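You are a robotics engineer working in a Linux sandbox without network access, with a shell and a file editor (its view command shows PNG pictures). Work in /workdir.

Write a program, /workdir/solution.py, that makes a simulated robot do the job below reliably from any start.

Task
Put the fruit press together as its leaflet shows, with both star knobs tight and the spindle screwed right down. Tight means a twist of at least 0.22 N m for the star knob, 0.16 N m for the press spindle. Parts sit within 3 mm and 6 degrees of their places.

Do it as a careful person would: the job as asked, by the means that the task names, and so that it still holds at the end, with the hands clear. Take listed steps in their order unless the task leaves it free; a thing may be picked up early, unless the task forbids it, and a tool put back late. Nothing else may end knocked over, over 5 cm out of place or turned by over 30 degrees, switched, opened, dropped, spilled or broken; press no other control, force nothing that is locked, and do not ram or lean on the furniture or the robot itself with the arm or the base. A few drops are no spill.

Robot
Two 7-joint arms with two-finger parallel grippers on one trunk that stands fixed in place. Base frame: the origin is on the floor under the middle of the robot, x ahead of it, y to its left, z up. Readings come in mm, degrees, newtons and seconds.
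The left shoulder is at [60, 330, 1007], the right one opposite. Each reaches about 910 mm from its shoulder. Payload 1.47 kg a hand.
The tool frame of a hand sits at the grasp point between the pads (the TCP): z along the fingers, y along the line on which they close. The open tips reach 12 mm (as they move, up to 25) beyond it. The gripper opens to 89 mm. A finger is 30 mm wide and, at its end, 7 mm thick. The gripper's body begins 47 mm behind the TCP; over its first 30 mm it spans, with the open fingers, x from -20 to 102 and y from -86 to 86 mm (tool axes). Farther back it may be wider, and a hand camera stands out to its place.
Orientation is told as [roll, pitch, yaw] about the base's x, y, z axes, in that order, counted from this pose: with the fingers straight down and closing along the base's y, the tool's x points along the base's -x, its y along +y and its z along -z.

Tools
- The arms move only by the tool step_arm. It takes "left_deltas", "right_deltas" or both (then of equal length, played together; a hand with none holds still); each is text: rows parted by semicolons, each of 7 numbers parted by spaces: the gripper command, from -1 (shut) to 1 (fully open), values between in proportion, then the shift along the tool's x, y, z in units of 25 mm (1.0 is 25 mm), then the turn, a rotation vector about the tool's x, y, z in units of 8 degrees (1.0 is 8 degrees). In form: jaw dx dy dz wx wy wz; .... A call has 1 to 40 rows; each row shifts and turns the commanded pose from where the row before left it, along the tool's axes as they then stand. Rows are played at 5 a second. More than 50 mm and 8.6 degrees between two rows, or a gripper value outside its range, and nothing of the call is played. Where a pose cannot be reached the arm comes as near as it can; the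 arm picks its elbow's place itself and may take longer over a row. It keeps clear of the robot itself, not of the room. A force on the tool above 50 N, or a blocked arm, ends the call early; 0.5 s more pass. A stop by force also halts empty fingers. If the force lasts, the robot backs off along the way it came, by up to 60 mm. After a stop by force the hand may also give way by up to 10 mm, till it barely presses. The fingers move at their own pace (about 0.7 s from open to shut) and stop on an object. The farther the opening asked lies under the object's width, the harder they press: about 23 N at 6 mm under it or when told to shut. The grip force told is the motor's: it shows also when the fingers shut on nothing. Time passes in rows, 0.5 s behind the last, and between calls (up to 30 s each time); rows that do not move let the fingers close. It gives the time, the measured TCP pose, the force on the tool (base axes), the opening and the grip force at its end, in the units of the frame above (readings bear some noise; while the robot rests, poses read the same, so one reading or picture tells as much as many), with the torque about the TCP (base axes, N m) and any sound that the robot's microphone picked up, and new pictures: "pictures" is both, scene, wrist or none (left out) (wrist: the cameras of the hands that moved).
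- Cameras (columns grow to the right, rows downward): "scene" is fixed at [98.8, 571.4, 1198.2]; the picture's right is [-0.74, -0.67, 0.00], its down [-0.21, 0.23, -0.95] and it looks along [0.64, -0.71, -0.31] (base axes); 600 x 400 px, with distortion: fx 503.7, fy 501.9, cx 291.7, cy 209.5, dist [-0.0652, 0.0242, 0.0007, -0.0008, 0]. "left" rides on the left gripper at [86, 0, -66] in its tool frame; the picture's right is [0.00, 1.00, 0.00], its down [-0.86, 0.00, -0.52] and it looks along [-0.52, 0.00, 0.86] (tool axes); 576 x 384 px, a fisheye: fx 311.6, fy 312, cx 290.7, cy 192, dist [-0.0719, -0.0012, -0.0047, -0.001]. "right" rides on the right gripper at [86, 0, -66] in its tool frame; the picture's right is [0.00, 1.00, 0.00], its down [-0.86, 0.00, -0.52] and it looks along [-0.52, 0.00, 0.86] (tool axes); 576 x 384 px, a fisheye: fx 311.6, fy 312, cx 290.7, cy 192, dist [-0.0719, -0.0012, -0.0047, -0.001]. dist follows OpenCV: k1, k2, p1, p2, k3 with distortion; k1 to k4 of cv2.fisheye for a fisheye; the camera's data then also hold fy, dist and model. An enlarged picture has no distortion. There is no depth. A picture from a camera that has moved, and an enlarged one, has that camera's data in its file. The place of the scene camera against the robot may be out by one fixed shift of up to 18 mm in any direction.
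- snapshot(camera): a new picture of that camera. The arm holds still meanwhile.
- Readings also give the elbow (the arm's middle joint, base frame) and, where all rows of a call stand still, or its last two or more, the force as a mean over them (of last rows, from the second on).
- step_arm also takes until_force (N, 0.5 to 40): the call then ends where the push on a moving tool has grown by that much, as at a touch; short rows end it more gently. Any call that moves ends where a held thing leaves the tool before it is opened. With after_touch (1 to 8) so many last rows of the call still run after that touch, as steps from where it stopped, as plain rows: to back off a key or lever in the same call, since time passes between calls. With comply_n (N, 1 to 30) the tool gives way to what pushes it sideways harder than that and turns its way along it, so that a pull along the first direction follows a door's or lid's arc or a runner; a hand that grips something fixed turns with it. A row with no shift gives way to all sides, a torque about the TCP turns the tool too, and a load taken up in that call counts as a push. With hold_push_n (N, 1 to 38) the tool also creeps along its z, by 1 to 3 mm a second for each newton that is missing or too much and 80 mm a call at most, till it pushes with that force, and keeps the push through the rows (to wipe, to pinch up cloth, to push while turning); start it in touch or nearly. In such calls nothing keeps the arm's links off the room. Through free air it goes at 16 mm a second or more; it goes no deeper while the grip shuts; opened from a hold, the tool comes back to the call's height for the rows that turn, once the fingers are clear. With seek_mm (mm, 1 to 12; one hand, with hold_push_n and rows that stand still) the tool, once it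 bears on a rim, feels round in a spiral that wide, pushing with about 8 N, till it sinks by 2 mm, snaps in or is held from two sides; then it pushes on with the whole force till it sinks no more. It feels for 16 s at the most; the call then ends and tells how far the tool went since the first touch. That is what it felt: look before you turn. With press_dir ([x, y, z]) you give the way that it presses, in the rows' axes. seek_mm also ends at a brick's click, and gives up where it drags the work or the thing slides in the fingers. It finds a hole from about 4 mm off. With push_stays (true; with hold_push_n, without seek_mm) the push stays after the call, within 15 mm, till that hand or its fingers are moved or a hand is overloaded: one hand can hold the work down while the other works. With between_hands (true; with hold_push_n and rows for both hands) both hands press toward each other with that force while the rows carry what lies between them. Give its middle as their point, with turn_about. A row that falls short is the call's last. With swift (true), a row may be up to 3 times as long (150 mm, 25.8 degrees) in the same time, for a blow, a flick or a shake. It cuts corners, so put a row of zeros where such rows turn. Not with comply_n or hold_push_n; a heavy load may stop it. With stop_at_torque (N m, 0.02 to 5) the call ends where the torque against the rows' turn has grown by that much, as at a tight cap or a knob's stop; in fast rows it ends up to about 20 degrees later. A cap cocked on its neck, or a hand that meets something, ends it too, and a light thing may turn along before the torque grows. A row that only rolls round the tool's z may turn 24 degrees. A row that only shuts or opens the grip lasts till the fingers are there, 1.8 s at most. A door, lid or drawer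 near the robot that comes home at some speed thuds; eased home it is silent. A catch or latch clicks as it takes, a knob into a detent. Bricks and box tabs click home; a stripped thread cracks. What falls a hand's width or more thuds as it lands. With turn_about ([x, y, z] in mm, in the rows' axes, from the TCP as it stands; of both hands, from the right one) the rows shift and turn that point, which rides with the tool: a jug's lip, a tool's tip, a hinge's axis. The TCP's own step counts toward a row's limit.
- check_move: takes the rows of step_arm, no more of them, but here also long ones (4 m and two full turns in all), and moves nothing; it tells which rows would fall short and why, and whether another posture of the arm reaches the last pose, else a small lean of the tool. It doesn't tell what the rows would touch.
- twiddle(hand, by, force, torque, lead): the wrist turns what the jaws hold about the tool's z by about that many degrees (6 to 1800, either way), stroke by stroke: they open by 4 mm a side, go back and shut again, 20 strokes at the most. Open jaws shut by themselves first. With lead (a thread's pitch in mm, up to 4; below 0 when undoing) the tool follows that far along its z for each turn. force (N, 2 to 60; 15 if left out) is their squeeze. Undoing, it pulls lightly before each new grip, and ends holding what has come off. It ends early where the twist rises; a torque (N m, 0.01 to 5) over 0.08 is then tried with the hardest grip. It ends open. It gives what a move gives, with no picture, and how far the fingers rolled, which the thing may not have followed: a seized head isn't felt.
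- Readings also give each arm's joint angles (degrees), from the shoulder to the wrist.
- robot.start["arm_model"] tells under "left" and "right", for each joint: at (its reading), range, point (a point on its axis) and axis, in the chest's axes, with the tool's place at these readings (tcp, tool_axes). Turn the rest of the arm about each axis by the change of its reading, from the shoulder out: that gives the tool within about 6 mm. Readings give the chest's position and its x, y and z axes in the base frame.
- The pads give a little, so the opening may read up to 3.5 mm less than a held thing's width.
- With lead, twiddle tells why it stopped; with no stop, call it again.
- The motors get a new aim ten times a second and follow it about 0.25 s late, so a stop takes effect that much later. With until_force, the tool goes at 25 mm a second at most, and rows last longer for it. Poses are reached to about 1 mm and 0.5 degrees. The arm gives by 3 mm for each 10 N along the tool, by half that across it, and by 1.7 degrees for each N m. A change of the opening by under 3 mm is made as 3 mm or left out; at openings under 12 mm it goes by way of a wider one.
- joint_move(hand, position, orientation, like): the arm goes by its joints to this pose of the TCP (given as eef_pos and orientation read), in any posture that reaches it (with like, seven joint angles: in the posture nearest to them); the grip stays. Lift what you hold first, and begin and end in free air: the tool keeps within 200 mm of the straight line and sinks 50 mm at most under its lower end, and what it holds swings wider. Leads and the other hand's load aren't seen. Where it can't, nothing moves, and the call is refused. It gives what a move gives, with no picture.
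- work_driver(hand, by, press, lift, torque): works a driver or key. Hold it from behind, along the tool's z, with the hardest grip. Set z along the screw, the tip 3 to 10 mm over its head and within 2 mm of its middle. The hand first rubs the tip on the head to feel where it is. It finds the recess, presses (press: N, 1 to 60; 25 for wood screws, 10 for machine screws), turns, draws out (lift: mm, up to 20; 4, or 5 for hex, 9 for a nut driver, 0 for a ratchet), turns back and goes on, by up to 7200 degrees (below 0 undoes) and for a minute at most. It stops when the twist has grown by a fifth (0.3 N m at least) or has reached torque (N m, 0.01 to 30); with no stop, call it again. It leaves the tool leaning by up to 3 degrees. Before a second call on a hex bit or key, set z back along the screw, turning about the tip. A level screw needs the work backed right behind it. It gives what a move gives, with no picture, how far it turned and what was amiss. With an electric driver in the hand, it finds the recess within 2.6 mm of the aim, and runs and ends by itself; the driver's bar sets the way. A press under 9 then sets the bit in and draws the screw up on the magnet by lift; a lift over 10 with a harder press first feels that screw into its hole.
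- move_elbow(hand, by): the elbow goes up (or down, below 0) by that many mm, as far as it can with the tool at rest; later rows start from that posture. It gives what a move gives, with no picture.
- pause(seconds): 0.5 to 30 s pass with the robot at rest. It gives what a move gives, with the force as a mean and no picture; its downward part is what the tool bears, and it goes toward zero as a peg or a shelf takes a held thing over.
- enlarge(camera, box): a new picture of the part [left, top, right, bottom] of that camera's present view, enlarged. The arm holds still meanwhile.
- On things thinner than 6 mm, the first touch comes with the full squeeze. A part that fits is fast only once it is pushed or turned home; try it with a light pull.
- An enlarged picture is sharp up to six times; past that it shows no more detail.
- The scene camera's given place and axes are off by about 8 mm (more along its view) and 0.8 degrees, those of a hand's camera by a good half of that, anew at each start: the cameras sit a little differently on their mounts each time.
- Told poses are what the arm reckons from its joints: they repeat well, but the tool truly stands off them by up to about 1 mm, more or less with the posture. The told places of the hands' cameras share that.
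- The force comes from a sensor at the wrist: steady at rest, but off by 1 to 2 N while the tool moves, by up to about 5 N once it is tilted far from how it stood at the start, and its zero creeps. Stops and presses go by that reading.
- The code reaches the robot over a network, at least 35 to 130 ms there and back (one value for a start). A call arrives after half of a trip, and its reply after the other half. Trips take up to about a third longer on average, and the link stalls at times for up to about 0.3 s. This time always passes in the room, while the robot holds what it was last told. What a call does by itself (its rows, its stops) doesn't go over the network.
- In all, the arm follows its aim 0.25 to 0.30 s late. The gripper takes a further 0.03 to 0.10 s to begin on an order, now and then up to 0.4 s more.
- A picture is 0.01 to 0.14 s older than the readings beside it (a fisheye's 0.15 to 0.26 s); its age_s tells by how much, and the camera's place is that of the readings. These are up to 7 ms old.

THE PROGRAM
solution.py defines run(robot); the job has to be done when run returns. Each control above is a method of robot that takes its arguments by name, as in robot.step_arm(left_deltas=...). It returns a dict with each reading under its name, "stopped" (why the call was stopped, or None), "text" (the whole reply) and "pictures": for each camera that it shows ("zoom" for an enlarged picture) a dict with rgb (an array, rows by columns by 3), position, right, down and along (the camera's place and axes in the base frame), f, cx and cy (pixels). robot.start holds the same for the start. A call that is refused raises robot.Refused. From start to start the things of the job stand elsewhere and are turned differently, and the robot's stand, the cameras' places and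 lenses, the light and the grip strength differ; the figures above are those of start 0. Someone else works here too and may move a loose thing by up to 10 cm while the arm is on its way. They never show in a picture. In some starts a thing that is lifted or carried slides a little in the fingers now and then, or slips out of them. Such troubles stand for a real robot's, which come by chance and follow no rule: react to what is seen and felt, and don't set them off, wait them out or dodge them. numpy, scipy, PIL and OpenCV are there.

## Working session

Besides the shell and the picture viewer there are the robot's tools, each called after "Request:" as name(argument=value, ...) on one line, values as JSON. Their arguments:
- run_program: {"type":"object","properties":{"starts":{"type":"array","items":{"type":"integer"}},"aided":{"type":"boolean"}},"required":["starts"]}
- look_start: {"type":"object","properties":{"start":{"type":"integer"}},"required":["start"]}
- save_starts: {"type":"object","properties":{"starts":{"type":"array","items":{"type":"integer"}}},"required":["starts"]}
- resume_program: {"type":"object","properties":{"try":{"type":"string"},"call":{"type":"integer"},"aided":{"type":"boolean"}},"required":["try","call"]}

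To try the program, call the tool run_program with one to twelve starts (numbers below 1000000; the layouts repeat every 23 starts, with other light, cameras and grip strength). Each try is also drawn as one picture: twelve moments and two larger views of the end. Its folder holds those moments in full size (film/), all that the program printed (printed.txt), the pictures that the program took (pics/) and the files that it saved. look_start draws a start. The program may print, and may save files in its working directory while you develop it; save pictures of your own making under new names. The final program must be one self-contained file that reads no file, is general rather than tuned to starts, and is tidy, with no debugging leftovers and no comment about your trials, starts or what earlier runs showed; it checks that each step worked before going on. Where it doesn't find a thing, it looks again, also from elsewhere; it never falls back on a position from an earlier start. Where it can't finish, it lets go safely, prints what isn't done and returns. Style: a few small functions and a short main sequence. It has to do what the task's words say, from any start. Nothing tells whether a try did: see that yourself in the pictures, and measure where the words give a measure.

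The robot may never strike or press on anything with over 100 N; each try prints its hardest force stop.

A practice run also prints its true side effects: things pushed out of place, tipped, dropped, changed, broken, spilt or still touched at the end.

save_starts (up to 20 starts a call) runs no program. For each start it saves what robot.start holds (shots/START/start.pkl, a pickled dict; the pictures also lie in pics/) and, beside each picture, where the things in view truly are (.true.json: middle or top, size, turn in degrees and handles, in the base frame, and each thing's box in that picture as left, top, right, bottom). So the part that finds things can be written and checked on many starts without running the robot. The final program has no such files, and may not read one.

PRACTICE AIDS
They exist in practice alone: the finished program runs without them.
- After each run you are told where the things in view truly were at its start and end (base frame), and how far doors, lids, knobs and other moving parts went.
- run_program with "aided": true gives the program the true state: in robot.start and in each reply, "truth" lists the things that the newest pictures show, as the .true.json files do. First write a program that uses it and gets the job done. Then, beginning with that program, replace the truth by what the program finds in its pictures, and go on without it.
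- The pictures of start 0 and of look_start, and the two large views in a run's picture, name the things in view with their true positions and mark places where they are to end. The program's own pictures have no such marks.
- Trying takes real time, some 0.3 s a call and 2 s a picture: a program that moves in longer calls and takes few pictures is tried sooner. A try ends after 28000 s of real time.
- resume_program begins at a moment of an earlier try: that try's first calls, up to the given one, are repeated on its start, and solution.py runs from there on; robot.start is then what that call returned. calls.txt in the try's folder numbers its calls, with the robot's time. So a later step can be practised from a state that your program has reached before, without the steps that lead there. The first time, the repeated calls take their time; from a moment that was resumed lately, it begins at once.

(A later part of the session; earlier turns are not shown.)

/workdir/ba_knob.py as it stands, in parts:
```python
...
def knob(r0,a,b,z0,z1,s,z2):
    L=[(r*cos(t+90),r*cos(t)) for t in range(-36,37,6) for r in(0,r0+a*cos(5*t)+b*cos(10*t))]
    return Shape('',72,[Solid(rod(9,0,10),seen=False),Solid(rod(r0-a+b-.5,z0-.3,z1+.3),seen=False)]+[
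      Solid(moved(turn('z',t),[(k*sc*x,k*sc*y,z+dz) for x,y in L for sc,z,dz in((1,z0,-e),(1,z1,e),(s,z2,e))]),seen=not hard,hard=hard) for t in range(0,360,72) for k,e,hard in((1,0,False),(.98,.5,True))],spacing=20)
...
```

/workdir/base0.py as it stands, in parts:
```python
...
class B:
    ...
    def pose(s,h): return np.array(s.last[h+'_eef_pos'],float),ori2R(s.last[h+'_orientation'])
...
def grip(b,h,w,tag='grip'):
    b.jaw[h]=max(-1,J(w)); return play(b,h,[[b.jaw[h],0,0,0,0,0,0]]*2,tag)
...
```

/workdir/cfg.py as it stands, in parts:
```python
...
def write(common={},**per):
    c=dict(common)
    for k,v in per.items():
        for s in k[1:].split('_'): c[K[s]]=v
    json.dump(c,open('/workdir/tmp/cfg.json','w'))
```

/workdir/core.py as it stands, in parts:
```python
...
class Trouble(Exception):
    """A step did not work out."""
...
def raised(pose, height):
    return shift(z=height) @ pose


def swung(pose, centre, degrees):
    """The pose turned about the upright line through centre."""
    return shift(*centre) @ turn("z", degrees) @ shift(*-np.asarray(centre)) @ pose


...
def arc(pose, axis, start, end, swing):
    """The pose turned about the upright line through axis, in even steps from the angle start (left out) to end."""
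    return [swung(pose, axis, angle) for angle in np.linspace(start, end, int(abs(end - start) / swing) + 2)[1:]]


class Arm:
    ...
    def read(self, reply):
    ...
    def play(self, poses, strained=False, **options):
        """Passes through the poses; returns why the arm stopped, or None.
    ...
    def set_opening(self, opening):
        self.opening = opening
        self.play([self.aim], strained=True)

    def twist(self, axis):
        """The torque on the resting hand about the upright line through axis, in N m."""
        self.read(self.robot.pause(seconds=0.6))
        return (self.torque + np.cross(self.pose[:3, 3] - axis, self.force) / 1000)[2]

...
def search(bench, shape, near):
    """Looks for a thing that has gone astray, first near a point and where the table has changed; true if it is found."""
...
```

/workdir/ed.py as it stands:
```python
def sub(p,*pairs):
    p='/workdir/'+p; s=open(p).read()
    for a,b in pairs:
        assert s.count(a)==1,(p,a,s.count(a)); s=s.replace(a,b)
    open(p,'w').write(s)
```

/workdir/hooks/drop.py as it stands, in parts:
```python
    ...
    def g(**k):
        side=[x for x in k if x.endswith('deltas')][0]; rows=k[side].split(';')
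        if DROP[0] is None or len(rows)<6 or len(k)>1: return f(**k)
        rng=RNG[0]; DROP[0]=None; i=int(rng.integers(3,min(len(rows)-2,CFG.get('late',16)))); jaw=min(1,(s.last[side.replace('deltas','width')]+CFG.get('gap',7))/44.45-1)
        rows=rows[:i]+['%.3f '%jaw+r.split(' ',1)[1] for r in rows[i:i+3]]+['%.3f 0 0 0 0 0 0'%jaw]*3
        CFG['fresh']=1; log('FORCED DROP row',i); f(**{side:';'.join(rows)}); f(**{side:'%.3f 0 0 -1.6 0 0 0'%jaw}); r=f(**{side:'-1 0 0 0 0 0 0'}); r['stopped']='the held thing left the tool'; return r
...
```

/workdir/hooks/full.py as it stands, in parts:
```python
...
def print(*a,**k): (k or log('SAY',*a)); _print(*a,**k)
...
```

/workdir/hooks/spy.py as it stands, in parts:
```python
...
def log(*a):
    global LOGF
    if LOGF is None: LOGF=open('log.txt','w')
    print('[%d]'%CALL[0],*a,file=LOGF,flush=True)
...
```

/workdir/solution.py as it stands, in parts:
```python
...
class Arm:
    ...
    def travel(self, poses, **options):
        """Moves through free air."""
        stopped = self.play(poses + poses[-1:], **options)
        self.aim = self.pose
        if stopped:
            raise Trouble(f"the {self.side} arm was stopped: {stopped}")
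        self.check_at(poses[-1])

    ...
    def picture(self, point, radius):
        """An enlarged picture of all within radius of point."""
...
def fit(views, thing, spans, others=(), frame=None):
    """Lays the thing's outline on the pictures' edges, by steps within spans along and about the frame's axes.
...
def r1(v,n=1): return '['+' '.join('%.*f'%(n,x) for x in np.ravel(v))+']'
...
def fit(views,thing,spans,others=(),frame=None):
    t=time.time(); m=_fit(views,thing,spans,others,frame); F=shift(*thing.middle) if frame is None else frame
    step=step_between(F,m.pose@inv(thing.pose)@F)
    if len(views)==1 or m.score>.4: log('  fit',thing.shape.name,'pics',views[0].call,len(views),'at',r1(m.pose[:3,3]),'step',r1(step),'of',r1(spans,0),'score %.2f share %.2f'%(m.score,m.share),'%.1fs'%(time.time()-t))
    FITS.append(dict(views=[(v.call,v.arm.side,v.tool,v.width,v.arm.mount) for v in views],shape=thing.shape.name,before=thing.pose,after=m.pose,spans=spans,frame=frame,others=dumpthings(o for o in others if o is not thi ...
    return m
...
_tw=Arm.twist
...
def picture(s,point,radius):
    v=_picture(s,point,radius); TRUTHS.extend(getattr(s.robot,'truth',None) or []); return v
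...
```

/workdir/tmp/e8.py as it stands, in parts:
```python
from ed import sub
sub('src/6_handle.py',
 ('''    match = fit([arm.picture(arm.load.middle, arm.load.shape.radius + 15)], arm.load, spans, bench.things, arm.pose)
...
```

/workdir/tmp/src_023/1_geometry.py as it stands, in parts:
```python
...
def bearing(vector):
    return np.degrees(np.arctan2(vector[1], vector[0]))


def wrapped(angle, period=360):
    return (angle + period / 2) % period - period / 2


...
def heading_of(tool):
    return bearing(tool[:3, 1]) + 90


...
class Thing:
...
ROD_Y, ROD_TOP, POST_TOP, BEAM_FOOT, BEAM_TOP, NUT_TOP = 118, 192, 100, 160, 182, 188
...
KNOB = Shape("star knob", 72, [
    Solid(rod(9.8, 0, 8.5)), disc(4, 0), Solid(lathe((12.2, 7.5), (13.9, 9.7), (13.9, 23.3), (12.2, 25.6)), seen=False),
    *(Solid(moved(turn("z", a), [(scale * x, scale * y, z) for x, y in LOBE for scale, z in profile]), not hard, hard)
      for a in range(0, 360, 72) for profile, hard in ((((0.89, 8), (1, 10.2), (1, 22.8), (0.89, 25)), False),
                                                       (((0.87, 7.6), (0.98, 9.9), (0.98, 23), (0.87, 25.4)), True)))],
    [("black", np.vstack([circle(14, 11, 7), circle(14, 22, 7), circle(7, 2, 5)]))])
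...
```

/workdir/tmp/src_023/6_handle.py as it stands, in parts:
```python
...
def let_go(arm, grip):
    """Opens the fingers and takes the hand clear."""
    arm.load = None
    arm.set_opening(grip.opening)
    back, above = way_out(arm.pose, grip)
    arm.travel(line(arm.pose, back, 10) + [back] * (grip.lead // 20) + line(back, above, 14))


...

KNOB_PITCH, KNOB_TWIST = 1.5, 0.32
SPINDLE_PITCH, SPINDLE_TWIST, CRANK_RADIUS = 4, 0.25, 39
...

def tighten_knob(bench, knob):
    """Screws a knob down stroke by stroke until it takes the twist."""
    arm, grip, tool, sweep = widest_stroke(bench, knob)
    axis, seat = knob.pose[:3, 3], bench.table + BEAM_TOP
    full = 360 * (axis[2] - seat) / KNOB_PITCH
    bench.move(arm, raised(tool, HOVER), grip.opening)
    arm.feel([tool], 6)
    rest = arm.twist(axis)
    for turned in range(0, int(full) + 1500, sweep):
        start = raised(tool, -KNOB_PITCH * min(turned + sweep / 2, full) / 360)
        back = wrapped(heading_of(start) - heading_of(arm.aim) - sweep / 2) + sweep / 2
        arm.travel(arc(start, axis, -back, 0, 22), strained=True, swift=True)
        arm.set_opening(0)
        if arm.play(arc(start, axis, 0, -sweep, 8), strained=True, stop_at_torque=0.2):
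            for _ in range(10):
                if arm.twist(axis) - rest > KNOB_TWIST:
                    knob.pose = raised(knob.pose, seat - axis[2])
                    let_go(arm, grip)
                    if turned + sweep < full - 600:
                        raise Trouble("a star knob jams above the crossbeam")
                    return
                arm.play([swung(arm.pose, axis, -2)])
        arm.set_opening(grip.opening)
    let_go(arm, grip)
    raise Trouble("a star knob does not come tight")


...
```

```bash
cd /workdir; cat lg.sh jl.sh ev.sh; cat hooks/full.py; grep -a -n "twist" runs/023_start38/log.txt | awk -F'[][]' '{printf "%s ", $2}' | cut -c1-900; echo; ./ev.sh 023_start38 380 914 | cut -c1-170 | head -50
```

```text
#!/bin/bash
# lg.sh run from to : log lines between calls, joints cut
awk -v a=${2:-37} -v b=${3:-99999} '{n=substr($1,2)+0; if($1 !~ /^\[/) n=last; last=n; if(n>=a && n<=b) print}' runs/$1/log.txt | sed -E 's/ j \[[^]]*\]//; s/ +/ /g; s/ of \[[^]]*\]//; s/ [0-9.]+s$//' | cut -c1-${4:-230}
jl () 
{ 
    awk -v a=$2 -v b=$3 '{n=substr($1,2)+0; if(n>=a && n<=b && ($2=="l"||$2=="r"||$2=="SAY"||$2=="TAKE"||$2=="REFUSED"||$2=="FORCED"||$2=="DRAG"||$2=="EXAMINED"||$2=="FOUND")) print}' runs/$1/log.txt | sed -E 's/ F \[[^]]*\] T \[[^]]*\]//; s/ +/ /g; s/ of \[[^]]*\]//; s/\.[0-9]//g; s/hand out of reach, approached as far as the arm can//; s/\(1 is at the shoulder\)//' | cut -c1-${4:-220}
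}
jl "$@"
#!/bin/bash
echo "== $1"; awk -v a=${2:-0} -v b=${3:-99999} '{n=substr($1,2)+0; if(n>=a && n<=b) print}' runs/$1/log.txt | grep -E "SAY|EXAMINED|FOUND|DRAG|CLEARING|NO PLAN|FAILED|END|left the tool|FORCED" | sed -E 's/Trying again, as //; s/ F \[.*//; s/([0-9])\.[0-9]([] ,)])/\1\2/g; s/ +/ /g; s/ out of the fingers//' | grep -v "to be shoved" | awk '{k=$0; sub(/^[^ ]* /,"",k); if(k!=p) print; p=k}' | cut -c1-170
def tooldesc(arm,t): return '(%.0f %.0f %.0f) lean%.0f h%.0f %s'%(*t[:3,3],angle_between(t[:3,2],-UP),bearing(t[:3,2]),'' if t[2,0]>=0 else 'CAMLOW')
def desc(p):
    g=p.grip
    return '%s %s g%d w%d take %s c%.1f | put %s c%.1f gap%d %s'%(p.take.thing.shape.name,p.arm.side[0],([x is g for x in GRIPS[p.take.thing.shape]]+[True]).index(True),g.width,tooldesc(p.arm,p.take.pose@g.pose),p.take.cost%40,tooldesc(p.arm,p.put.pose@g.pose),p.put.cost,p.put.gap,'' if p.goal.host else 'STATION up%.0f'%abs(p.goal.pose[2,2]))
_take=take
def take(bench,leg):
    save(bench); log('TAKE',desc(leg)); return _take(bench,leg)
_print=print
def print(*a,**k): (k or log('SAY',*a)); _print(*a,**k)
_put_in=put_in
def put_in(bench,shape,goal):
    for t in bench.all(shape,True):
        if norm(t.pose[:2,3]-goal.pose[:2,3])<5: return t
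    log('PUT_IN',shape.name,r1(goal.pose[:3,3]),'real %.0f'%(time.time()-T0))
    t=_put_in(bench,shape,goal); save(bench); log('DONE',shape.name); return t
_fit2=fit
def fit(views,thing,spans,others=(),frame=None):
    m=_fit2(views,thing,spans,others,frame); tr=getattr(views[0].arm.robot,'truth',None)
    if tr and len(views)==1:
        c=moved(m.pose,thing.shape.middle); n=[t for t in tr if thing.shape.name.split()[-1] in t['name']]
        if n:
            t=min(n,key=lambda t:norm(c-t['centre'])); log('      truth-fit',r1(t['centre']-c),'tilt',t['tilt'],'vs %.1f'%angle_between(m.pose[:3,2],UP),'yaw %.1f'%wrapped(t['yaw']-bearing(m.pose[:,0]),180))
    return m
_tw=Arm.twist
def twist(s,axis):
    v=_tw(s,axis); log('      twist %.3f'%v); return v
Arm.twist=twist
T0=time.time()
def restore(robot,path):
    W=pickle.load(open(path,'rb')); s0=pickle.load(open('/workdir/shots/0/start.pkl','rb')); W0=pickle.load(open(os.path.join(os.path.dirname(path),'world.pkl'),'rb'))
    robot.start=dict(robot.start,arm_model=s0['arm_model'],pictures={k:W0['arms'][k]['lens'] for k in('left','right')})
    bench=Bench(robot); bench.table=W['table']; CALL[0]=W['call']
    for n,p,f in W['things']: t=Thing(SHAPES[n],p); t.fitted=f; bench.things.append(t)
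    for a in bench.arms:
        a.mount=W['arms'][a.side]['mount']; a.opening=W['arms'][a.side]['opening']
        if a.side==W['active']: bench.active=a
    return bench
_run=run; _gb=get_bearings; _Bench=Bench; CFG={}
def run(robot):
    global Bench,get_bearings
    robot=Spy(robot); cfg=json.load(open('/workdir/tmp/cfg.json')) if os.path.exists('/workdir/tmp/cfg.json') else {}
    bench=restore(robot,cfg['state']) if robot.start['time']>0 else _Bench(robot)
    Bench=lambda r:bench
    def gb(b):
        if not b.things: _gb(b)
        log(inventory(b)); log('table',b.table,[r1(step_between(np.eye(4),a.mount),2) for a in b.arms]); save(b,'world.pkl')
    get_bearings=gb
    key=['%d,%d'%tuple(t['centre'][:2]) for t in robot.start.get('truth',[]) if 'hoop' in t['name']]
    CFG.update(cfg); CFG.update(cfg.get(key[0] if key else '',{})); CFG['bench']=bench
    STEPS[:]=[s for s in STEPS if s[0] not in CFG.get('skip',[])]
    try: _run(robot)
    except Exception as e: log(traceback.format_exc()); _print('FAIL',repr(e))
    import resource; save(bench); log('END real %.0f'%(time.time()-T0),'rss',resource.getrusage(0).ru_maxrss>>10,'cpu %.0f'%time.process_time())
# record searches
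SEARCHES=[]; TRUTHS=[]
def recs(views): return [(v.call,v.arm.side,v.tool,v.width,v.arm.mount) for v in views]
def stray_truth(bench,shape,truths):
    c={tuple(t['centre']):t for t in truths if shape.name.split()[-1] in t['name'] and all(norm(o.middle-t['centre'])>7 for o in bench.things if o.shape is shape)}
    return list(c.values())
_picture=Arm.picture
def picture(s,point,radius):
    v=_picture(s,point,radius); TRUTHS.extend(getattr(s.robot,'truth',None) or []); return v
Arm.picture=picture
_guesses=guesses
def guesses(bench,views,shape,area,apart):
    g=_guesses(bench,views,shape,area,apart); tr=stray_truth(bench,shape,TRUTHS)
    SEARCHES.append(dict(shape=shape.name,views=recs(views),area=area,things=dumpthings(bench.things),table=bench.table,truth=tr)); pickle.dump(SEARCHES,open('searches.pkl','wb'))
    log('GUESS',len(SEARCHES)-1,shape.name,*['%.2f%s'%(s,r1(moved(p@r,shape.middle),0)) for s,p,r in g[:3]]); return g
_examine=examine
def examine(bench,shape,point):
    s,t=_examine(bench,shape,point); log('EXAMINED %.2f'%s,t and r1(t.middle)+' up '+r1(t.pose[2,:3],2)); return s,t
_search=search
def search(bench,shape,near):
    TRUTHS.clear(); known=[t for t in bench.things]; log('SEARCH',shape.name); r=_search(bench,shape,near); keep=bench.things; bench.things=known
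    log('FOUND' if r else 'NOT FOUND','truth',*[(t['centre'],t['tilt'],t['yaw']) for t in stray_truth(bench,shape,TRUTHS)]); bench.things=keep; save(bench); return r
_plan=Bench.plan
def plan(s,things,goal,failures):
    t=time.time()
    if CFG.get('dragfirst') and things[0].astray and CFG.pop('fresh',0): log('REFUSING PLAN'); return None
    leg=_plan(s,things,goal,failures)
    for th in things:
        if th.astray and (not leg or leg.take.thing is not th): log('NO PLAN for',th.shape.name,r1(th.middle,0)); save(s)
    log('  planned in %.1fs'%(time.time()-t)); return leg
Bench.plan=plan
_shove=shove_free
def shove_free(bench,thing,shove):
    log('DRAG','press' if shove.presses else 'push',thing.shape.name,'from',r1(thing.middle),'by',r1(shove.stroke),shove.arm.side,tooldesc(shove.arm,shove.tool)); _shove(bench,thing,shove)
_clearing=Bench.clearing
def clearing(s,thing,failures):
    t=time.time(); leg=_clearing(s,thing,failures); log('CLEARING',leg and leg.take.thing.shape.name+r1(leg.take.thing.middle,0),'%.0fs'%(time.time()-t)); return leg
Bench.clearing=clearing
378 458 460 486 490 492 494 496 498 500 502 504 506 508 514 516 518 520 522 524 526 528 530 532 538 540 542 544 546 548 550 552 554 556 562 564 566 568 570 572 574 576 578 580 586 588 590 592 594 596 598 600 602 604 618 620 622 624 626 628 630 632 634 636 642 644 646 648 650 652 654 656 658 660 666 668 670 672 674 676 678 680 682 684 694 696 698 700 702 704 706 708 710 712 718 720 722 724 726 728 730 732 734 736 742 744 746 748 750 752 754 756 758 760 766 768 770 772 774 776 778 780 782 784 790 792 794 796 798 800 802 804 806 808 814 816 818 820 822 824 826 828 830 832 880 882 884 886 888 890 892 894 896 898 900 902 904 906 908 910 

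== 023_start38
[914] END real 3302 rss 418 cpu 154
```

```bash
cd /workdir; ./lg.sh 023_start38 462 545 190 | sed -E 's/\{[^}]*\}/{}/' | grep -v "^\[[0-9]*\] *$" | head -100
```

```text
[462] l t910 6 [717.7 123.6 1010.5] [0.1 30.3 139.2] F [-0.1 -0.3 -0.2] T [0.03 -0.05 0.01] w 46.5
[462] PUT_IN star knob [725.4 -118.6 929.9] real 1939
[462] planned in
[462] TAKE star knob l g8 w33 take (543 -278 770) lean40 h-15 c8.3 | put (713 -119 963) lean40 h-0 c1.2 gap0 
[463] l t914 15 [543.4 -278.5 823.6] [-0.2 40.0 164.8] F [0.0 -0.5 -0.5] T [0.04 -0.07 0.02] w 46.5
[464] fit star knob pics 464 1 at [554.1 -281.9 736.7] step [-1.0 -0.6 0.0 0.0 0.0 0.2] score 0.74 share 1.00
[465] l t915 4 [541.8 -278.4 811.0] [-0.2 40.0 164.8] F [0.0 -0.3 -0.5] T [0.01 -0.06 0.01] w 46.5
[466] l t918 7 {} [542.4 -278.4 769.5] [-0.2 40.0 165.4] F [0.0 -0.3 -0.1] T [0.03 -0.03 0.01] w 46.5
[467] l t919 1 [542.4 -278.4 769.6] [-0.1 40.0 165.4] F [-0.2 -0.3 -0.4] T [0.02 -0.09 0.01] w 33.1
[468] l t920 5 [542.5 -278.6 794.3] [-0.2 40.0 165.4] F [0.1 -0.3 -0.7] T [0.02 -0.05 0.01] w 33.1
[469] l t925 19 [713.5 -117.6 980.9] [0.5 39.9 -179.9] F [-0.3 -0.2 -0.5] T [0.02 -0.08 0.01] w 33.1
[470] fit star knob pics 470 1 at [725.5 -117.8 948.6] step [0.3 -0.1 -0.5 -0.0 -0.1 -0.0] score 0.60 share 0.94
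[471] fit base pics 471 1 at [725.4 -0.5 738.9] step [-0.1 0.1 0.0 0.0 0.0 0.0] score 0.96 share 0.34
[472] l t926 2 [713.1 -118.6 980.3] [-0.2 40.1 180.0] F [-0.3 -0.3 -0.7] T [0.03 -0.10 0.00] w 33.1
[473] l t927 2 {} [713.3 -118.7 968.7] [-0.2 40.1 180.0] F [-0.1 -0.4 -0.8] T [0.04 -0.08 0.02] w 33.1
[474] l t929 4 {} [713.0 -118.6 959.1] [-0.2 40.1 179.5] F [-1.6 0.9 -1.4] T [0.05 -0.09 0.00] w 33.1
[475] l t932 11 {} [718.7 -108.2 959.0] [0.1 40.6 119.8] F [-0.1 -3.3 -0.7] T [0.03 0.00 -0.03] w 33.1
[476] l t933 1 [718.7 -108.3 959.0] [0.1 40.5 119.8] F [0.5 -3.6 -2.1] T [-0.03 0.03 0.04] w 33.1
[477] l t934 1 [718.7 -108.3 959.1] [0.0 40.4 119.7] F [0.9 -3.8 -3.4] T [-0.08 -0.03 0.00] w 33.1
[478] l t935 1 [718.8 -108.4 959.1] [0.0 40.3 119.7] F [1.4 -4.0 -5.1] T [-0.09 -0.09 0.01] w 33.1
[479] l t936 1 [718.8 -108.3 959.2] [0.0 40.3 119.7] F [0.0 -0.7 -0.1] T [0.07 -0.03 0.01] w 46.0
[480] l t939 6 [718.9 -108.0 1019.7] [0.0 40.3 119.7] F [0.1 -0.6 -0.2] T [0.05 -0.02 -0.01] w 46.0
[481] fit star knob pics 481 1 at [724.8 -119.1 929.4] step [-0.5 -0.5 -0.5 0.0 -0.0 -0.8] score 0.91 share 1.00
[481] DONE star knob
[482] l t943 18 [618.4 540.5 1081.0] [-0.1 24.9 -180.0] F [-0.2 -0.2 -0.5] T [0.02 -0.08 0.00] w 46.0
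[483] l t945 1 [620.2 539.6 1079.1] [0.2 24.7 -179.8] F [-0.2 -0.1 -0.4] T [0.01 -0.06 -0.01] w 46.0
[484] r t948 12 [724.1 -128.1 1017.2] [0.0 29.7 -96.5] F [1.3 0.4 1.4] T [-0.15 0.20 0.11] w 46.5
[485] r t951 7 {} [724.9 -129.1 964.6] [0.0 29.8 -96.1] F [1.3 0.4 1.6] T [-0.18 0.20 0.12] w 46.5
[486] twist 0.144
[487] r t953 2 {} [724.8 -129.1 964.5] [0.2 30.2 -96.1] F [1.4 0.3 1.7] T [-0.17 0.22 0.13] w 46.5
[488] r t954 1 [724.6 -128.7 964.0] [0.0 30.2 -96.0] F [-1.3 -0.1 1.9] T [-0.14 0.19 0.14] w 33.6
[489] r t959 19 {} [717.0 -114.4 963.8] [0.0 30.2 151.7] F [1.5 -0.9 -0.4] T [0.29 0.09 0.09] w 33.1 stopped in row 16 (right hand): the torque grew by the amount asked;
[490] twist 0.108
[491] r t960 1 [717.1 -114.1 963.8] [-0.1 30.2 149.4] F [1.1 -1.5 -0.1] T [0.24 0.10 0.16] w 33.1
[492] twist 0.148
[493] r t962 1 [717.3 -113.9 963.8] [-0.2 30.2 147.6] F [0.5 -1.8 -0.5] T [0.27 0.08 0.18] w 33.1
[494] twist 0.157
[495] r t964 1 [717.3 -113.4 963.8] [-0.1 30.3 145.6] F [0.6 -1.4 -0.6] T [0.25 0.08 0.14] w 33.1
[496] twist 0.158
[497] r t966 1 [717.5 -113.0 963.8] [0.0 30.3 143.4] F [-0.1 -1.9 -0.6] T [0.38 -0.03 0.13] w 33.1
[498] twist 0.133
[499] r t968 1 [717.7 -113.0 963.9] [-0.2 30.4 141.3] F [0.6 -1.8 -0.4] T [0.24 0.05 0.13] w 33.1
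[500] twist 0.118
[501] r t970 1 [718.0 -112.6 963.9] [-0.1 30.5 139.3] F [0.6 -2.1 -0.7] T [0.40 -0.06 0.15] w 33.1
[502] twist 0.163
[503] r t972 1 [718.2 -112.5 964.0] [0.0 30.2 137.6] F [0.1 -2.6 -0.6] T [0.39 0.01 0.13] w 33.1
[504] twist 0.165
[505] r t974 1 [718.5 -112.2 963.9] [0.0 30.2 135.4] F [0.2 -1.9 -0.6] T [0.24 0.03 0.16] w 33.1
[506] twist 0.153
[507] r t976 1 [718.7 -112.0 963.9] [0.0 30.2 133.4] F [0.2 -1.6 -0.6] T [0.25 0.02 0.14] w 33.1
[508] twist 0.127
[509] r t978 1 [718.9 -111.5 964.0] [0.0 30.2 131.4] F [0.2 -1.7 -0.8] T [0.21 -0.02 0.13] w 33.1
[510] r t979 1 [719.0 -111.6 964.1] [0.0 30.2 131.4] F [0.1 -2.0 -1.1] T [0.20 -0.04 0.12] w 46.5
[511] r t981 8 {} [724.2 -129.0 962.0] [0.1 30.0 -96.1] F [1.3 0.1 1.6] T [-0.15 0.20 0.12] w 46.5
[512] r t982 1 [724.4 -129.1 962.9] [0.1 30.0 -96.1] F [1.3 0.5 1.6] T [-0.19 0.23 0.14] w 33.6
[513] r t987 19 {} [717.2 -113.0 962.4] [0.0 29.8 144.1] F [0.1 -1.7 -0.4] T [0.25 0.09 0.10] w 33.6 stopped in row 17 (right hand): the torque grew by the amount asked;
[514] twist 0.126
[515] r t989 1 [717.4 -112.8 962.4] [-0.1 29.8 142.3] F [0.5 -1.7 -0.4] T [0.27 0.05 0.16] w 33.6
[516] twist 0.118
[517] r t990 1 [717.6 -112.5 962.4] [-0.2 29.8 140.2] F [0.4 -1.4 -0.4] T [0.23 0.00 0.16] w 33.6
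[518] twist 0.116
[519] r t992 1 [717.8 -112.1 962.5] [-0.3 29.8 138.0] F [0.5 -1.2 -0.5] T [0.22 0.02 0.14] w 33.6
[520] twist 0.117
[521] r t994 1 [718.0 -111.8 962.4] [-0.3 29.8 136.2] F [0.7 -1.4 -0.5] T [0.28 0.02 0.12] w 33.6
[522] twist 0.105
[523] r t996 1 [718.3 -111.6 962.2] [-0.4 29.8 133.9] F [0.3 -1.7 -0.6] T [0.27 -0.03 0.15] w 33.6
[524] twist 0.151
[525] r t998 1 [718.5 -111.4 962.2] [-0.3 29.9 132.0] F [0.7 -1.8 -0.8] T [0.20 -0.02 0.17] w 33.6
[526] twist 0.135
[527] r t1000 1 [718.8 -111.1 962.2] [-0.3 29.9 130.0] F [0.8 -1.5 -0.4] T [0.24 0.01 0.16] w 33.6
[528] twist 0.164
[529] r t1002 1 [718.9 -110.8 962.4] [-0.3 29.9 128.3] F [0.8 -1.5 -0.8] T [0.20 -0.02 0.17] w 33.6
[530] twist 0.173
[531] r t1004 1 [719.3 -110.6 962.4] [-0.2 29.9 126.1] F [0.7 -1.8 -0.8] T [0.20 0.00 0.14] w 33.6
[532] twist 0.144
[533] r t1006 1 [719.7 -110.4 962.3] [-0.1 29.9 124.3] F [0.0 -1.6 -0.4] T [0.22 -0.02 0.14] w 33.6
[534] r t1007 1 [719.7 -110.4 962.2] [-0.2 29.9 124.3] F [0.0 -1.8 -0.7] T [0.20 -0.03 0.11] w 45.5
[535] r t1009 8 {} [724.0 -129.0 962.3] [0.0 29.8 -96.3] F [1.6 0.0 1.4] T [-0.12 0.24 0.14] w 45.5
[536] r t1010 1 [724.1 -128.9 962.5] [0.0 29.8 -96.4] F [1.9 0.1 2.0] T [-0.19 0.22 0.10] w 34.0
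[537] r t1014 19 {} [717.0 -113.5 962.3] [-0.3 29.9 146.3] F [0.4 -0.4 -0.5] T [0.25 0.07 0.09] w 34.0 stopped in row 16 (right hand): the torque grew by the amount aske
[538] twist 0.096
[539] r t1016 1 [717.2 -113.2 962.3] [-0.3 29.9 144.4] F [0.9 -0.9 -0.6] T [0.25 0.08 0.15] w 34.0
[540] twist 0.131
[541] r t1018 1 [717.5 -113.0 962.2] [-0.3 29.9 142.6] F [0.7 -1.5 -0.4] T [0.25 0.07 0.16] w 34.0
[542] twist 0.141
[543] r t1020 1 [717.7 -112.7 962.2] [-0.3 30.0 140.6] F [0.5 -1.8 -0.4] T [0.22 0.04 0.13] w 34.0
[544] twist 0.137
[545] r t1022 1 [717.9 -112.5 962.2] [-0.3 30.0 138.6] F [0.5 -1.5 -0.5] T [0.19 0.06 0.12] w 34.0
```

```bash
cd /workdir; cat > t55.py <<'EOF'
import re,glob,sys,numpy as np
for run in sorted(sum([glob.glob('runs/'+p+'*') for p in sys.argv[1:]],[])):
    L=open(run+'/log.txt',errors='ignore').read().split('\n'); out=''; rest=None; axis=None; mode=None; n=0
    def rd(l):
        m=re.search(r'\[([-\d. ]+)\] \[([-\d. ]+)\] F \[([-\d. ]+)\] T \[([-\d. ]+)\] w ([\d.]+)',l)
        return m and [np.array(g.split(),float) for g in m.groups()]
    for i,l in enumerate(L):
        if 'PUT_IN' in l and ('knob' in l or 'spindle' in l): axis=np.array(re.search(r'\[([-\d. ]+)\] real',l).group(1).split(),float); mode='knob' if 'knob' in l else 'spin'; rest=None; n=0
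        if ' twist ' in l:
            v=float(l.split()[-1]); n+=1
            if rest is None: rest=v; continue
            nxt=[r for r in map(rd,L[i+1:i+4]) if r]
            if mode=='knob' and v-rest>.32:
                p,o,F,T,w=nxt[0]; z=T[2]+np.cross(p-axis,F)[2]/1000; out+=' knob n%d %.2f true %.2f (w%.0f) |'%(n,v-rest,v-z,w[0])
            elif mode=='spin' and not any(' twist ' in x for x in L[i+1:]):
                p,o,F,T,w=nxt[0]; z=T[2]+np.cross(p-axis,F)[2]/1000; out+=' spin n%d true %.2f'%(n,v-z)
    print(run[5:],out)
EOF
python t55.py 021 022 023
```

```text
021_start31  knob n9 0.47 true 0.35 (w46) | knob n4 0.33 true 0.27 (w46) |
021_start33  knob n13 0.38 true 0.34 (w46) | knob n8 0.44 true 0.36 (w46) |
021_start34  knob n5 0.39 true 0.31 (w46) | knob n18 0.41 true 0.40 (w46) | spin n9 true 0.22
021_start37  knob n19 0.37 true 0.38 (w46) | knob n3 0.50 true 0.34 (w46) |
021_start39  knob n14 0.56 true 0.57 (w46) | knob n10 0.33 true 0.37 (w46) | spin n18 true 0.25
021_start42  knob n6 0.37 true 0.34 (w46) | knob n6 0.32 true 0.44 (w46) | spin n39 true 0.26
022_start49  knob n5 0.38 true 0.34 (w46) | knob n6 0.45 true 0.36 (w46) | spin n5 true 0.27
022_start53  knob n3 0.44 true 0.26 (w46) | knob n5 0.45 true 0.37 (w46) | spin n10 true 0.28
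022_start54  knob n24 0.46 true 0.56 (w46) | knob n3 0.41 true 0.16 (w46) | spin n12 true 0.24
022_start56  knob n6 0.56 true 0.43 (w46) | knob n27 0.36 true 0.36 (w46) | spin n15 true 0.24
022_start58  knob n7 0.38 true 0.35 (w46) | knob n14 0.43 true 0.43 (w46) | spin n14 true 0.21
022_start60  knob n10 0.43 true 0.44 (w46) | knob n4 0.43 true 0.47 (w46) | spin n17 true 0.24
023_start23  knob n117 0.42 true 0.45 (w46) | knob n23 0.40 true 0.41 (w46) | spin n15 true 0.26
023_start24  knob n16 0.51 true 0.47 (w46) | knob n3 0.41 true 0.38 (w46) | spin n16 true 0.27
023_start25  knob n6 0.40 true 0.44 (w46) | knob n14 0.39 true 0.37 (w46) | spin n4 true 0.25
023_start27  knob n14 0.37 true 0.33 (w46) | knob n6 0.36 true 0.36 (w46) | spin n10 true 0.25
023_start28  knob n8 0.35 true 0.29 (w45) | knob n53 0.33 true 0.30 (w45) | spin n17 true 0.29
023_start29 
023_start32  knob n5 0.33 true 0.38 (w46) | knob n4 0.42 true 0.27 (w46) | spin n13 true 0.25
023_start36  knob n8 0.46 true 0.52 (w46) | knob n5 0.44 true 0.38 (w46) | spin n12 true 0.25
023_start38  knob n3 0.36 true 0.36 (w46) | knob n141 0.44 true 0.38 (w46) | spin n16 true 0.29
023_start40  knob n4 0.36 true 0.25 (w46) | knob n4 0.34 true 0.37 (w46) | spin n12 true 0.26
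023_start41  knob n20 0.41 true 0.48 (w46) | knob n6 0.37 true 0.51 (w46) | spin n14 true 0.25
023_start62  knob n4 0.33 true 0.31 (w46) | knob n4 0.44 true 0.33 (w46) | spin n14 true 0.29
```

```bash
cd /workdir; export OMP_NUM_THREADS=1 OPENBLAS_NUM_THREADS=1; cat > tmp/e10.py <<'EOF'
from ed import sub
sub('src/6_handle.py',
 ('KNOB_PITCH, KNOB_TWIST = 1.5, 0.32','KNOB_PITCH, KNOB_TWIST = 1.5, 0.3'),
 ('''def tighten_knob(bench, knob):''','''def turns_tight(arm, axis, opening):
    """Turns a knob on in small steps; true once it takes the twist. Open fingers at the same pose give the sensor's zero."""
    arm.set_opening(opening)
    rest = arm.twist(axis)
    arm.set_opening(0)
    for _ in range(10):
        arm.play([swung(arm.pose, axis, -2)])
        if arm.twist(axis) - rest > KNOB_TWIST:
            return True
    return False


def tighten_knob(bench, knob):'''),
 ('''    rest = arm.twist(axis)
    for turned in range''','''    for turned in range'''),
 ('''        if arm.play(arc(start, axis, 0, -sweep, 8), strained=True, stop_at_torque=0.2):
            for _ in range(10):
                if arm.twist(axis) - rest > KNOB_TWIST:
                    knob.pose = raised(knob.pose, seat - axis[2])
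                    let_go(arm, grip)
                    if turned + sweep < full - 600:
                        raise Trouble("a star knob jams above the crossbeam")
                    return
                arm.play([swung(arm.pose, axis, -2)])
''','''        if arm.play(arc(start, axis, 0, -sweep, 8), strained=True, stop_at_torque=0.2) and turns_tight(arm, axis, grip.opening):
            knob.pose = raised(knob.pose, seat - axis[2])
            let_go(arm, grip)
            if turned + sweep < full - 600:
                raise Trouble("a star knob jams above the crossbeam")
            return
'''))
EOF
PYTHONPATH=. python tmp/e10.py; python build.py spy full drop; python smoke.py 3 0.03 2>&1 | tail -3; ./lg.sh 023_start41 440 530 170 | sed -E 's/\{[^}]*\}/{}/' | grep -a -B3 -A24 -m1 "torque grew"; ls runs/023_start41/state_* runs/023_start28/state_* runs/022_start54/state_* | tr '\n' ' ' | sed 's/runs\/02._start..\/state_//g'
```

```text
Trying again, as the stave slipped out of the fingers
smoke end: calls 483 robot time 981
[445] l t927 1 [717.8 26.9 953.7] [-0.2 40.6 127.4] F [0.8 1.4 1.3] T [-0.05 0.16 -0.13] w 45.6
[446] l t929 5 {} [715.4 9.2 953.5] [0.0 40.0 -144.3] F [0.8 1.5 -0.4] T [-0.16 0.07 -0.04] w 45.6
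[447] l t930 1 [714.4 10.5 953.0] [-0.2 40.0 -144.3] F [-2.9 2.5 0.9] T [-0.12 0.12 0.37] w 33.9
[448] l t931 14 {} [714.5 10.5 952.9] [-0.6 40.0 -145.1] F [0.8 1.7 -0.1] T [0.08 0.20 -0.03] w 33.9 stopped in row 2 (left hand): the torque grew by
[449] twist 0.051
[450] l t933 1 [713.9 10.6 952.9] [-0.3 40.0 -146.2] F [2.6 0.3 -0.3] T [-0.04 0.11 0.24] w 33.9
[451] twist 0.182
[452] l t935 1 [713.4 10.8 953.0] [-0.3 40.0 -148.1] F [1.3 0.5 -0.5] T [-0.10 0.15 0.25] w 33.9
[453] twist 0.226
[454] l t937 1 [713.6 11.5 953.1] [-0.4 39.9 -150.1] F [3.1 0.5 -0.2] T [-0.16 0.15 0.17] w 33.9
[455] twist 0.114
[456] l t939 1 [713.4 12.0 953.2] [-0.3 39.9 -152.2] F [2.8 0.9 -0.3] T [-0.19 0.14 0.15] w 33.6
[457] twist 0.160
[458] l t941 1 [713.0 12.4 953.3] [-0.2 39.9 -154.4] F [0.7 2.7 -0.2] T [-0.42 0.02 -0.13] w 33.6
[459] twist 0.134
[460] l t943 1 [712.5 12.6 953.3] [-0.3 39.9 -156.1] F [1.4 0.8 0.0] T [-0.04 0.21 0.28] w 33.3
[461] twist 0.169
[462] l t945 1 [712.4 13.1 953.3] [-0.4 39.7 -157.9] F [-1.1 1.1 -0.5] T [-0.30 0.05 0.27] w 33.3
[463] twist 0.138
[464] l t947 1 [712.6 13.5 953.3] [-0.5 40.0 -159.8] F [3.1 0.0 0.0] T [-0.18 0.10 0.34] w 33.3
[465] twist 0.359
[466] l t950 1 [712.5 13.7 953.1] [-0.4 40.0 -160.8] F [1.1 1.6 0.0] T [-0.18 0.13 -0.10] w 46.1
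[467] l t951 6 [712.7 14.6 1008.0] [-0.4 40.0 -160.7] F [1.1 1.2 -0.9] T [-0.11 0.05 -0.06] w 46.1
[467] PUT_IN star knob [725.2 -218.6 928.8] real 2029
[467] planned in
[467] TAKE star knob r g6 w33 take (643 -486 771) lean30 h26 c8.2 | put (718 -226 963) lean30 h45 c0.5 gap0 
[468] l t956 15 [620.0 539.8 1076.8] [0.2 24.9 -180.0] F [0.7 1.4 0.3] T [-0.19 0.11 -0.08] w 46.1
[469] l t958 1 [620.1 539.6 1077.3] [-0.1 25.2 -180.0] F [0.6 0.9 0.3] T [-0.12 0.10 -0.06] w 46.1
102.pkl 119.pkl 134.pkl 148.pkl 169.pkl 186.pkl 201.pkl 216.pkl 231.pkl 246.pkl 267.pkl 305.pkl 320.pkl 337.pkl 353.pkl 369.pkl 38.pkl 394.pkl 53.pkl 535.pkl 574.pkl 605.pkl 672.pkl 687.pkl 70.pkl 730.pkl 85.pkl 113.pkl 128.pkl 143.pkl 158.pkl 173.pkl 188.pkl 203.pkl 241.pkl 255.pkl 280.pkl 295.pkl 310.pkl 325.pkl 343.pkl 38.pkl 386.pkl 402.pkl 431.pkl 508.pkl 526.pkl 53.pkl 68.pkl 713.pkl 728.pkl 777.pkl 83.pkl 98.pkl 113.pkl 128.pkl 143.pkl 164.pkl 179.pkl 195.pkl 210.pkl 225.pkl 246.pkl 263.pkl 280.pkl 302.pkl 320.pkl 340.pkl 38.pkl 467.pkl 487.pkl 53.pkl 560.pkl 596.pkl 612.pkl 655.pkl 68.pkl 83.pkl 98.pkl 
```

```bash
cd /workdir; export OMP_NUM_THREADS=1 OPENBLAS_NUM_THREADS=1; cat cfg.py; cat hooks/drop.py | head -50; grep -n "KNOB" src/1_geometry.py
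```

```text
import json
K=json.load(open('/workdir/tmp/keys.json'))
def write(common={},**per):
    c=dict(common)
    for k,v in per.items():
        for s in k[1:].split('_'): c[K[s]]=v
    json.dump(c,open('/workdir/tmp/cfg.json','w'))
# forced drops; cfg: drop={shape word: chance}, each, limit, seed
DROP=[None]; CASES=[]; RNG=[None]
_getattr=Spy.__getattr__
def _ga(s,n):
    f=_getattr(s,n)
    if n!='step_arm': return f
    def g(**k):
        side=[x for x in k if x.endswith('deltas')][0]; rows=k[side].split(';')
        if DROP[0] is None or len(rows)<6 or len(k)>1: return f(**k)
        rng=RNG[0]; DROP[0]=None; i=int(rng.integers(3,min(len(rows)-2,CFG.get('late',16)))); jaw=min(1,(s.last[side.replace('deltas','width')]+CFG.get('gap',7))/44.45-1)
        rows=rows[:i]+['%.3f '%jaw+r.split(' ',1)[1] for r in rows[i:i+3]]+['%.3f 0 0 0 0 0 0'%jaw]*3
        CFG['fresh']=1; log('FORCED DROP row',i); f(**{side:';'.join(rows)}); f(**{side:'%.3f 0 0 -1.6 0 0 0'%jaw}); r=f(**{side:'-1 0 0 0 0 0 0'}); r['stopped']='the held thing left the tool'; return r
    return g
Spy.__getattr__=_ga
_set_down=set_down; COUNT={}
def set_down(bench,leg):
    if RNG[0] is None: RNG[0]=np.random.default_rng(int(abs(bench.things[3].pose[0,3])*1000)+CFG.get('seed',0))
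    th=leg.arm.load; chance=CFG.get('drop',{}).get(th.shape.name.split()[-1],0); key=(th.shape.name,len(bench.all(th.shape,True)))
    DROP[0]=True if not th.astray and RNG[0].random()<chance and COUNT.get(key,0)<CFG.get('each',1) else None
    COUNT[key]=COUNT.get(key,0)+(DROP[0] is not None)
    try: return _set_down(bench,leg)
    finally: DROP[0]=None
_put_in2=put_in
def put_in(bench,shape,goal):
    if time.time()-T0>CFG.get('limit',1e9): raise RuntimeError('time')
    return _put_in2(bench,shape,goal)
def tolerant(name,step):
    def f(bench,base):
        try: step(bench,base)
        except Trouble as e: log('STEP FAILED',name,e); _print('STEP FAILED',name,e)
    return name,f
STEPS[:]=[tolerant(*s) for s in STEPS]
_tk=tighten_knob
def tighten_knob(bench,knob):
    if not CFG.get('loose'): _tk(bench,knob)
_ts=tighten_spindle
def tighten_spindle(bench,sp):
    if not CFG.get('loose'): _ts(bench,sp)
_put_in3=put_in
def put_in(bench,shape,goal):
    sc=CFG.get('toss',{}).pop(shape.name.split()[-1],None)
    if sc:
        rest,yaw=RESTS[shape][sc[0]],sc[1]; th=bench.all(shape)[0]
        goals=sorted([g for g in bench.stations(th) if norm(g.pose[2,:3]-rest[2,:3])<.01],key=lambda g:abs(wrapped(bearing(g.pose[:,2])-yaw))+abs(g.pose[1,3]-th.pose[1,3])/20)
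        g=next((g for g in goals[:25] if bench.plan([th],g,[])),None); log('TOSS',shape.name,g and r1(g.pose[:3,3]))
        try:
            for n in range(4 if g else 0):
                leg=bench.plan([th],g,[]); take(bench,leg); set_down(bench,leg)
                if leg.goal is g: th.in_doubt=True; CFG['fresh']=1; log('TOSSED'); break
        except Trouble as e:
272:KNOB = Shape("star knob", 72, [
297:    KNOB: (UPRIGHT, ON_HEAD, ON_FACE, ON_FACE @ turn("z", 36)), SPINDLE: (ON_FACE,)}.items()}
374:    KNOB: [grip_at((0, 0, 26), heading, lean, 15, depth, 33, opening, (46 - opening) / 6)
```

```bash
cd /workdir; export OMP_NUM_THREADS=1 OPENBLAS_NUM_THREADS=1; sed -n 268,278p src/1_geometry.py; sed -n 372,378p src/1_geometry.py; cat > hooks/knobtest.py <<'EOF'
_tt=turns_tight; KN={}
_tk2=tighten_knob
def tighten_knob(bench,knob):
    KN['b'],KN['k']=bench,knob; _tk2(bench,knob)
def knob_yaw(arm,tag):
    b,k=KN['b'],KN['k']; t=Thing(KNOB,raised(k.pose,b.table+BEAM_TOP-k.pose[2,3])); v=arm.picture(t.middle,40)
    m=fit([v],t,(1.5,1.5,1.5,0,0,36),[o for o in b.things if o is not k]); log('YAW',tag,'%.1f'%wrapped(bearing(m.pose[:,0]),72),'z %.1f score %.2f'%(m.pose[2,3],m.score),'hand %.1f'%heading_of(arm.pose))
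def turns_tight(arm,axis,opening):
    def raw(tag,n=3):
        out=[]
        for i in range(n): out.append(_tw(arm,axis)-rest)
        log('RAW',tag,r1(out,2),'F',r1(arm.force),'w',arm.width,'hand %.1f'%heading_of(arm.pose)); return out
    def look(tag):
        arm.set_opening(opening); here=arm.aim; arm.travel([raised(here,15),raised(here,30)]); knob_yaw(arm,tag); arm.travel([raised(here,15),here]); arm.aim=here; arm.set_opening(0)
    arm.set_opening(opening); rest=_tw(arm,axis); raw('open'); look('stop'); raw('shut'); ok=False
    for i in range(12):
        arm.play([swung(arm.pose,axis,-2)]); ok|=raw('fwd')[0]>KNOB_TWIST
        if i%3==2: look('fwd %s'%ok)
    if ok:
        for i in range(9):
            arm.play([swung(arm.pose,axis,2)]); raw('back',2)
            if i%3==2: look('back')
    return ok
EOF
python - <<'EOF'
from cfg import write
write(dict(skip=['staves','hoop','pressing plate','spindle']))
EOF
python build.py spy full drop knobtest; python -c "import ast;ast.parse(open('solution.py').read())"
```

```text
    disc(7.5, 28), disc(4.4, 22, -ROD_Y), disc(4.4, 22, ROD_Y)],
    [("wood", grid((-132, -95, -50, 50, 95, 132), (-10, 10), [20])), ("brass", circle(11, 27, 8))],
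    ("wood", grid(range(-132, 133, 33), [0], [11])))
LOBE = [(r * cos(a + 90), r * cos(a)) for a in range(-36, 37, 6) for r in (0, 16 + 1.8 * cos(5 * a))]
KNOB = Shape("star knob", 72, [
    Solid(rod(9.8, 0, 8.5)), disc(4, 0), Solid(lathe((12.2, 7.5), (13.9, 9.7), (13.9, 23.3), (12.2, 25.6)), seen=False),
    *(Solid(moved(turn("z", a), [(scale * x, scale * y, z) for x, y in LOBE for scale, z in profile]), not hard, hard)
      for a in range(0, 360, 72) for profile, hard in ((((0.89, 8), (1, 10.2), (1, 22.8), (0.89, 25)), False),
                                                       (((0.87, 7.6), (0.98, 9.9), (0.98, 23), (0.87, 25.4)), True)))],
    [("black", np.vstack([circle(14, 11, 7), circle(14, 22, 7), circle(7, 2, 5)]))])
PILOT, HUB_FOOT, BAR_HEIGHT = 36, 52, 72
        (22, 18, 36, (UPRIGHT, overturned(22))), (18, 28, 22, (shift(z=11) @ ON_FACE,)))
       for grip in all_round((x, 0, top), 0, 15, depth, width, (20, 40, 55), frames, cost=3 + abs(x) / 15)],
    KNOB: [grip_at((0, 0, 26), heading, lean, 15, depth, 33, opening, (46 - opening) / 6)
           for heading in (0, 180) for lean in (0, 10, 20, 30, 40) for depth, opening in ((21, 46), (11 + lean / 5, 40))]
    + [grip for heading in (90, 270)
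       for grip in all_round((0, 0, 26), heading, 12, 22, 33, (15, 35, 55, 75), (UPRIGHT, overturned(26)))]
    + all_round((0, 0, 18), 0, 15, 28, 26, (10, 28, 46), [shift(z=13) @ turn("x", a) @ turn("z", b) for a in (-90, 90) for b in (0, 180)]),
```

Request:
run_program(starts=[29,41], aided=true)

```text
start 29: the program ran to its end; ended at 817 s after 522 calls; force stops 0; side effects: none; picture: runs/024_start29/film.png
truly, at the start (base frame, mm): basket stave middle [634.0, 300.0, 796.0], turned -90.0 degrees; basket stave middle [634.0, 262.0, 796.0], turned -90.0 degrees; basket stave middle [634.0, 224.0, 796.0], turned -90.0 degrees; basket stave middle [634.0, 186.0, 796.0], turned -90.0 degrees; basket stave middle [634.0, 148.0, 796.0], turned -90.0 degrees; basket stave middle [634.0, 110.0, 796.0], turned -90.0 degrees; basket stave middle [706.0, 300.0, 796.0], turned -90.0 degrees; basket stave middle [706.0, 262.0, 796.0], turned -90.0 degrees; basket stave middle [706.0, 224.0, 796.0], turned -90.0 degrees; basket stave middle [706.0, 186.0, 796.0], turned -90.0 degrees; basket stave middle [706.0, 148.0, 796.0], turned -90.0 degrees; basket stave middle [706.0, 110.0, 796.0], turned -90.0 degrees; basket hoop middle [826.0, -373.0, 749.0], turned 92.0 degrees; pressing plate middle [841.0, 192.0, 782.0], turned 172.0 degrees; press crossbeam middle [580.0, -88.0, 754.0], turned -89.0 degrees; spacer sleeve middle [504.0, -33.0, 770.0], turned 27.0 degrees
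truly, at the end (base frame, mm): basket stave middle [634.0, 300.0, 796.0], turned -90.0 degrees; basket stave middle [634.0, 262.0, 796.0], turned -90.0 degrees; basket stave middle [634.0, 224.0, 796.0], turned -90.0 degrees; basket stave middle [634.0, 186.0, 796.0], turned -90.0 degrees; basket stave middle [634.0, 148.0, 796.0], turned -90.0 degrees; basket stave middle [634.0, 110.0, 796.0], turned -90.0 degrees; basket stave middle [706.0, 300.0, 796.0], turned -90.0 degrees; basket stave middle [706.0, 262.0, 796.0], turned -90.0 degrees; basket stave middle [706.0, 224.0, 796.0], turned -90.0 degrees; basket stave middle [706.0, 186.0, 796.0], turned -90.0 degrees; basket stave middle [706.0, 148.0, 796.0], turned -90.0 degrees; basket stave middle [706.0, 110.0, 796.0], turned -90.0 degrees; basket hoop middle [826.0, -373.0, 749.0], turned 92.0 degrees; pressing plate middle [841.0, 192.0, 782.0], turned 172.0 degrees; press crossbeam middle [726.0, -100.0, 914.0], turned -90.0 degrees; spacer sleeve middle [725.0, -218.0, 870.0], turned 93.0 degrees

start 41: the program ran to its end; ended at 881 s after 542 calls; force stops 0; side effects: none; picture: runs/024_start41/film.png
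truly, at the start (base frame, mm): basket stave middle [634.0, 300.0, 796.0], turned -90.0 degrees; basket stave middle [634.0, 262.0, 796.0], turned -90.0 degrees; basket stave middle [634.0, 224.0, 796.0], turned -90.0 degrees; basket stave middle [634.0, 186.0, 796.0], turned -90.0 degrees; basket stave middle [634.0, 148.0, 796.0], turned -90.0 degrees; basket stave middle [634.0, 110.0, 796.0], turned -90.0 degrees; basket stave middle [706.0, 300.0, 796.0], turned -90.0 degrees; basket stave middle [706.0, 262.0, 796.0], turned -90.0 degrees; basket stave middle [706.0, 224.0, 796.0], turned -90.0 degrees; basket stave middle [706.0, 186.0, 796.0], turned -90.0 degrees; basket stave middle [706.0, 148.0, 796.0], turned -90.0 degrees; basket stave middle [706.0, 110.0, 796.0], turned -90.0 degrees; basket hoop middle [840.0, -474.0, 749.0], turned 44.0 degrees; pressing plate middle [870.0, 194.0, 782.0], turned 99.0 degrees; press crossbeam middle [552.0, 20.0, 754.0], turned -93.0 degrees; spacer sleeve middle [555.0, 319.0, 770.0], turned -102.0 degrees
truly, at the end (base frame, mm): basket stave middle [634.0, 300.0, 796.0], turned -90.0 degrees; basket stave middle [634.0, 262.0, 796.0], turned -90.0 degrees; basket stave middle [634.0, 224.0, 796.0], turned -90.0 degrees; basket stave middle [634.0, 186.0, 796.0], turned -90.0 degrees; basket stave middle [634.0, 148.0, 796.0], turned -90.0 degrees; basket stave middle [634.0, 110.0, 796.0], turned -90.0 degrees; basket stave middle [706.0, 300.0, 796.0], turned -90.0 degrees; basket stave middle [706.0, 262.0, 796.0], turned -90.0 degrees; basket stave middle [706.0, 224.0, 796.0], turned -90.0 degrees; basket stave middle [706.0, 186.0, 796.0], turned -90.0 degrees; basket stave middle [706.0, 148.0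, 796.0], turned -90.0 degrees; basket stave middle [706.0, 110.0, 796.0], turned -90.0 degrees; basket hoop middle [840.0, -474.0, 749.0], turned 44.0 degrees; pressing plate middle [870.0, 194.0, 782.0], turned 99.0 degrees; press crossbeam middle [726.0, -101.0, 914.0], turned -90.0 degrees; spacer sleeve middle [725.0, -218.0, 870.0], turned -108.0 degrees
```

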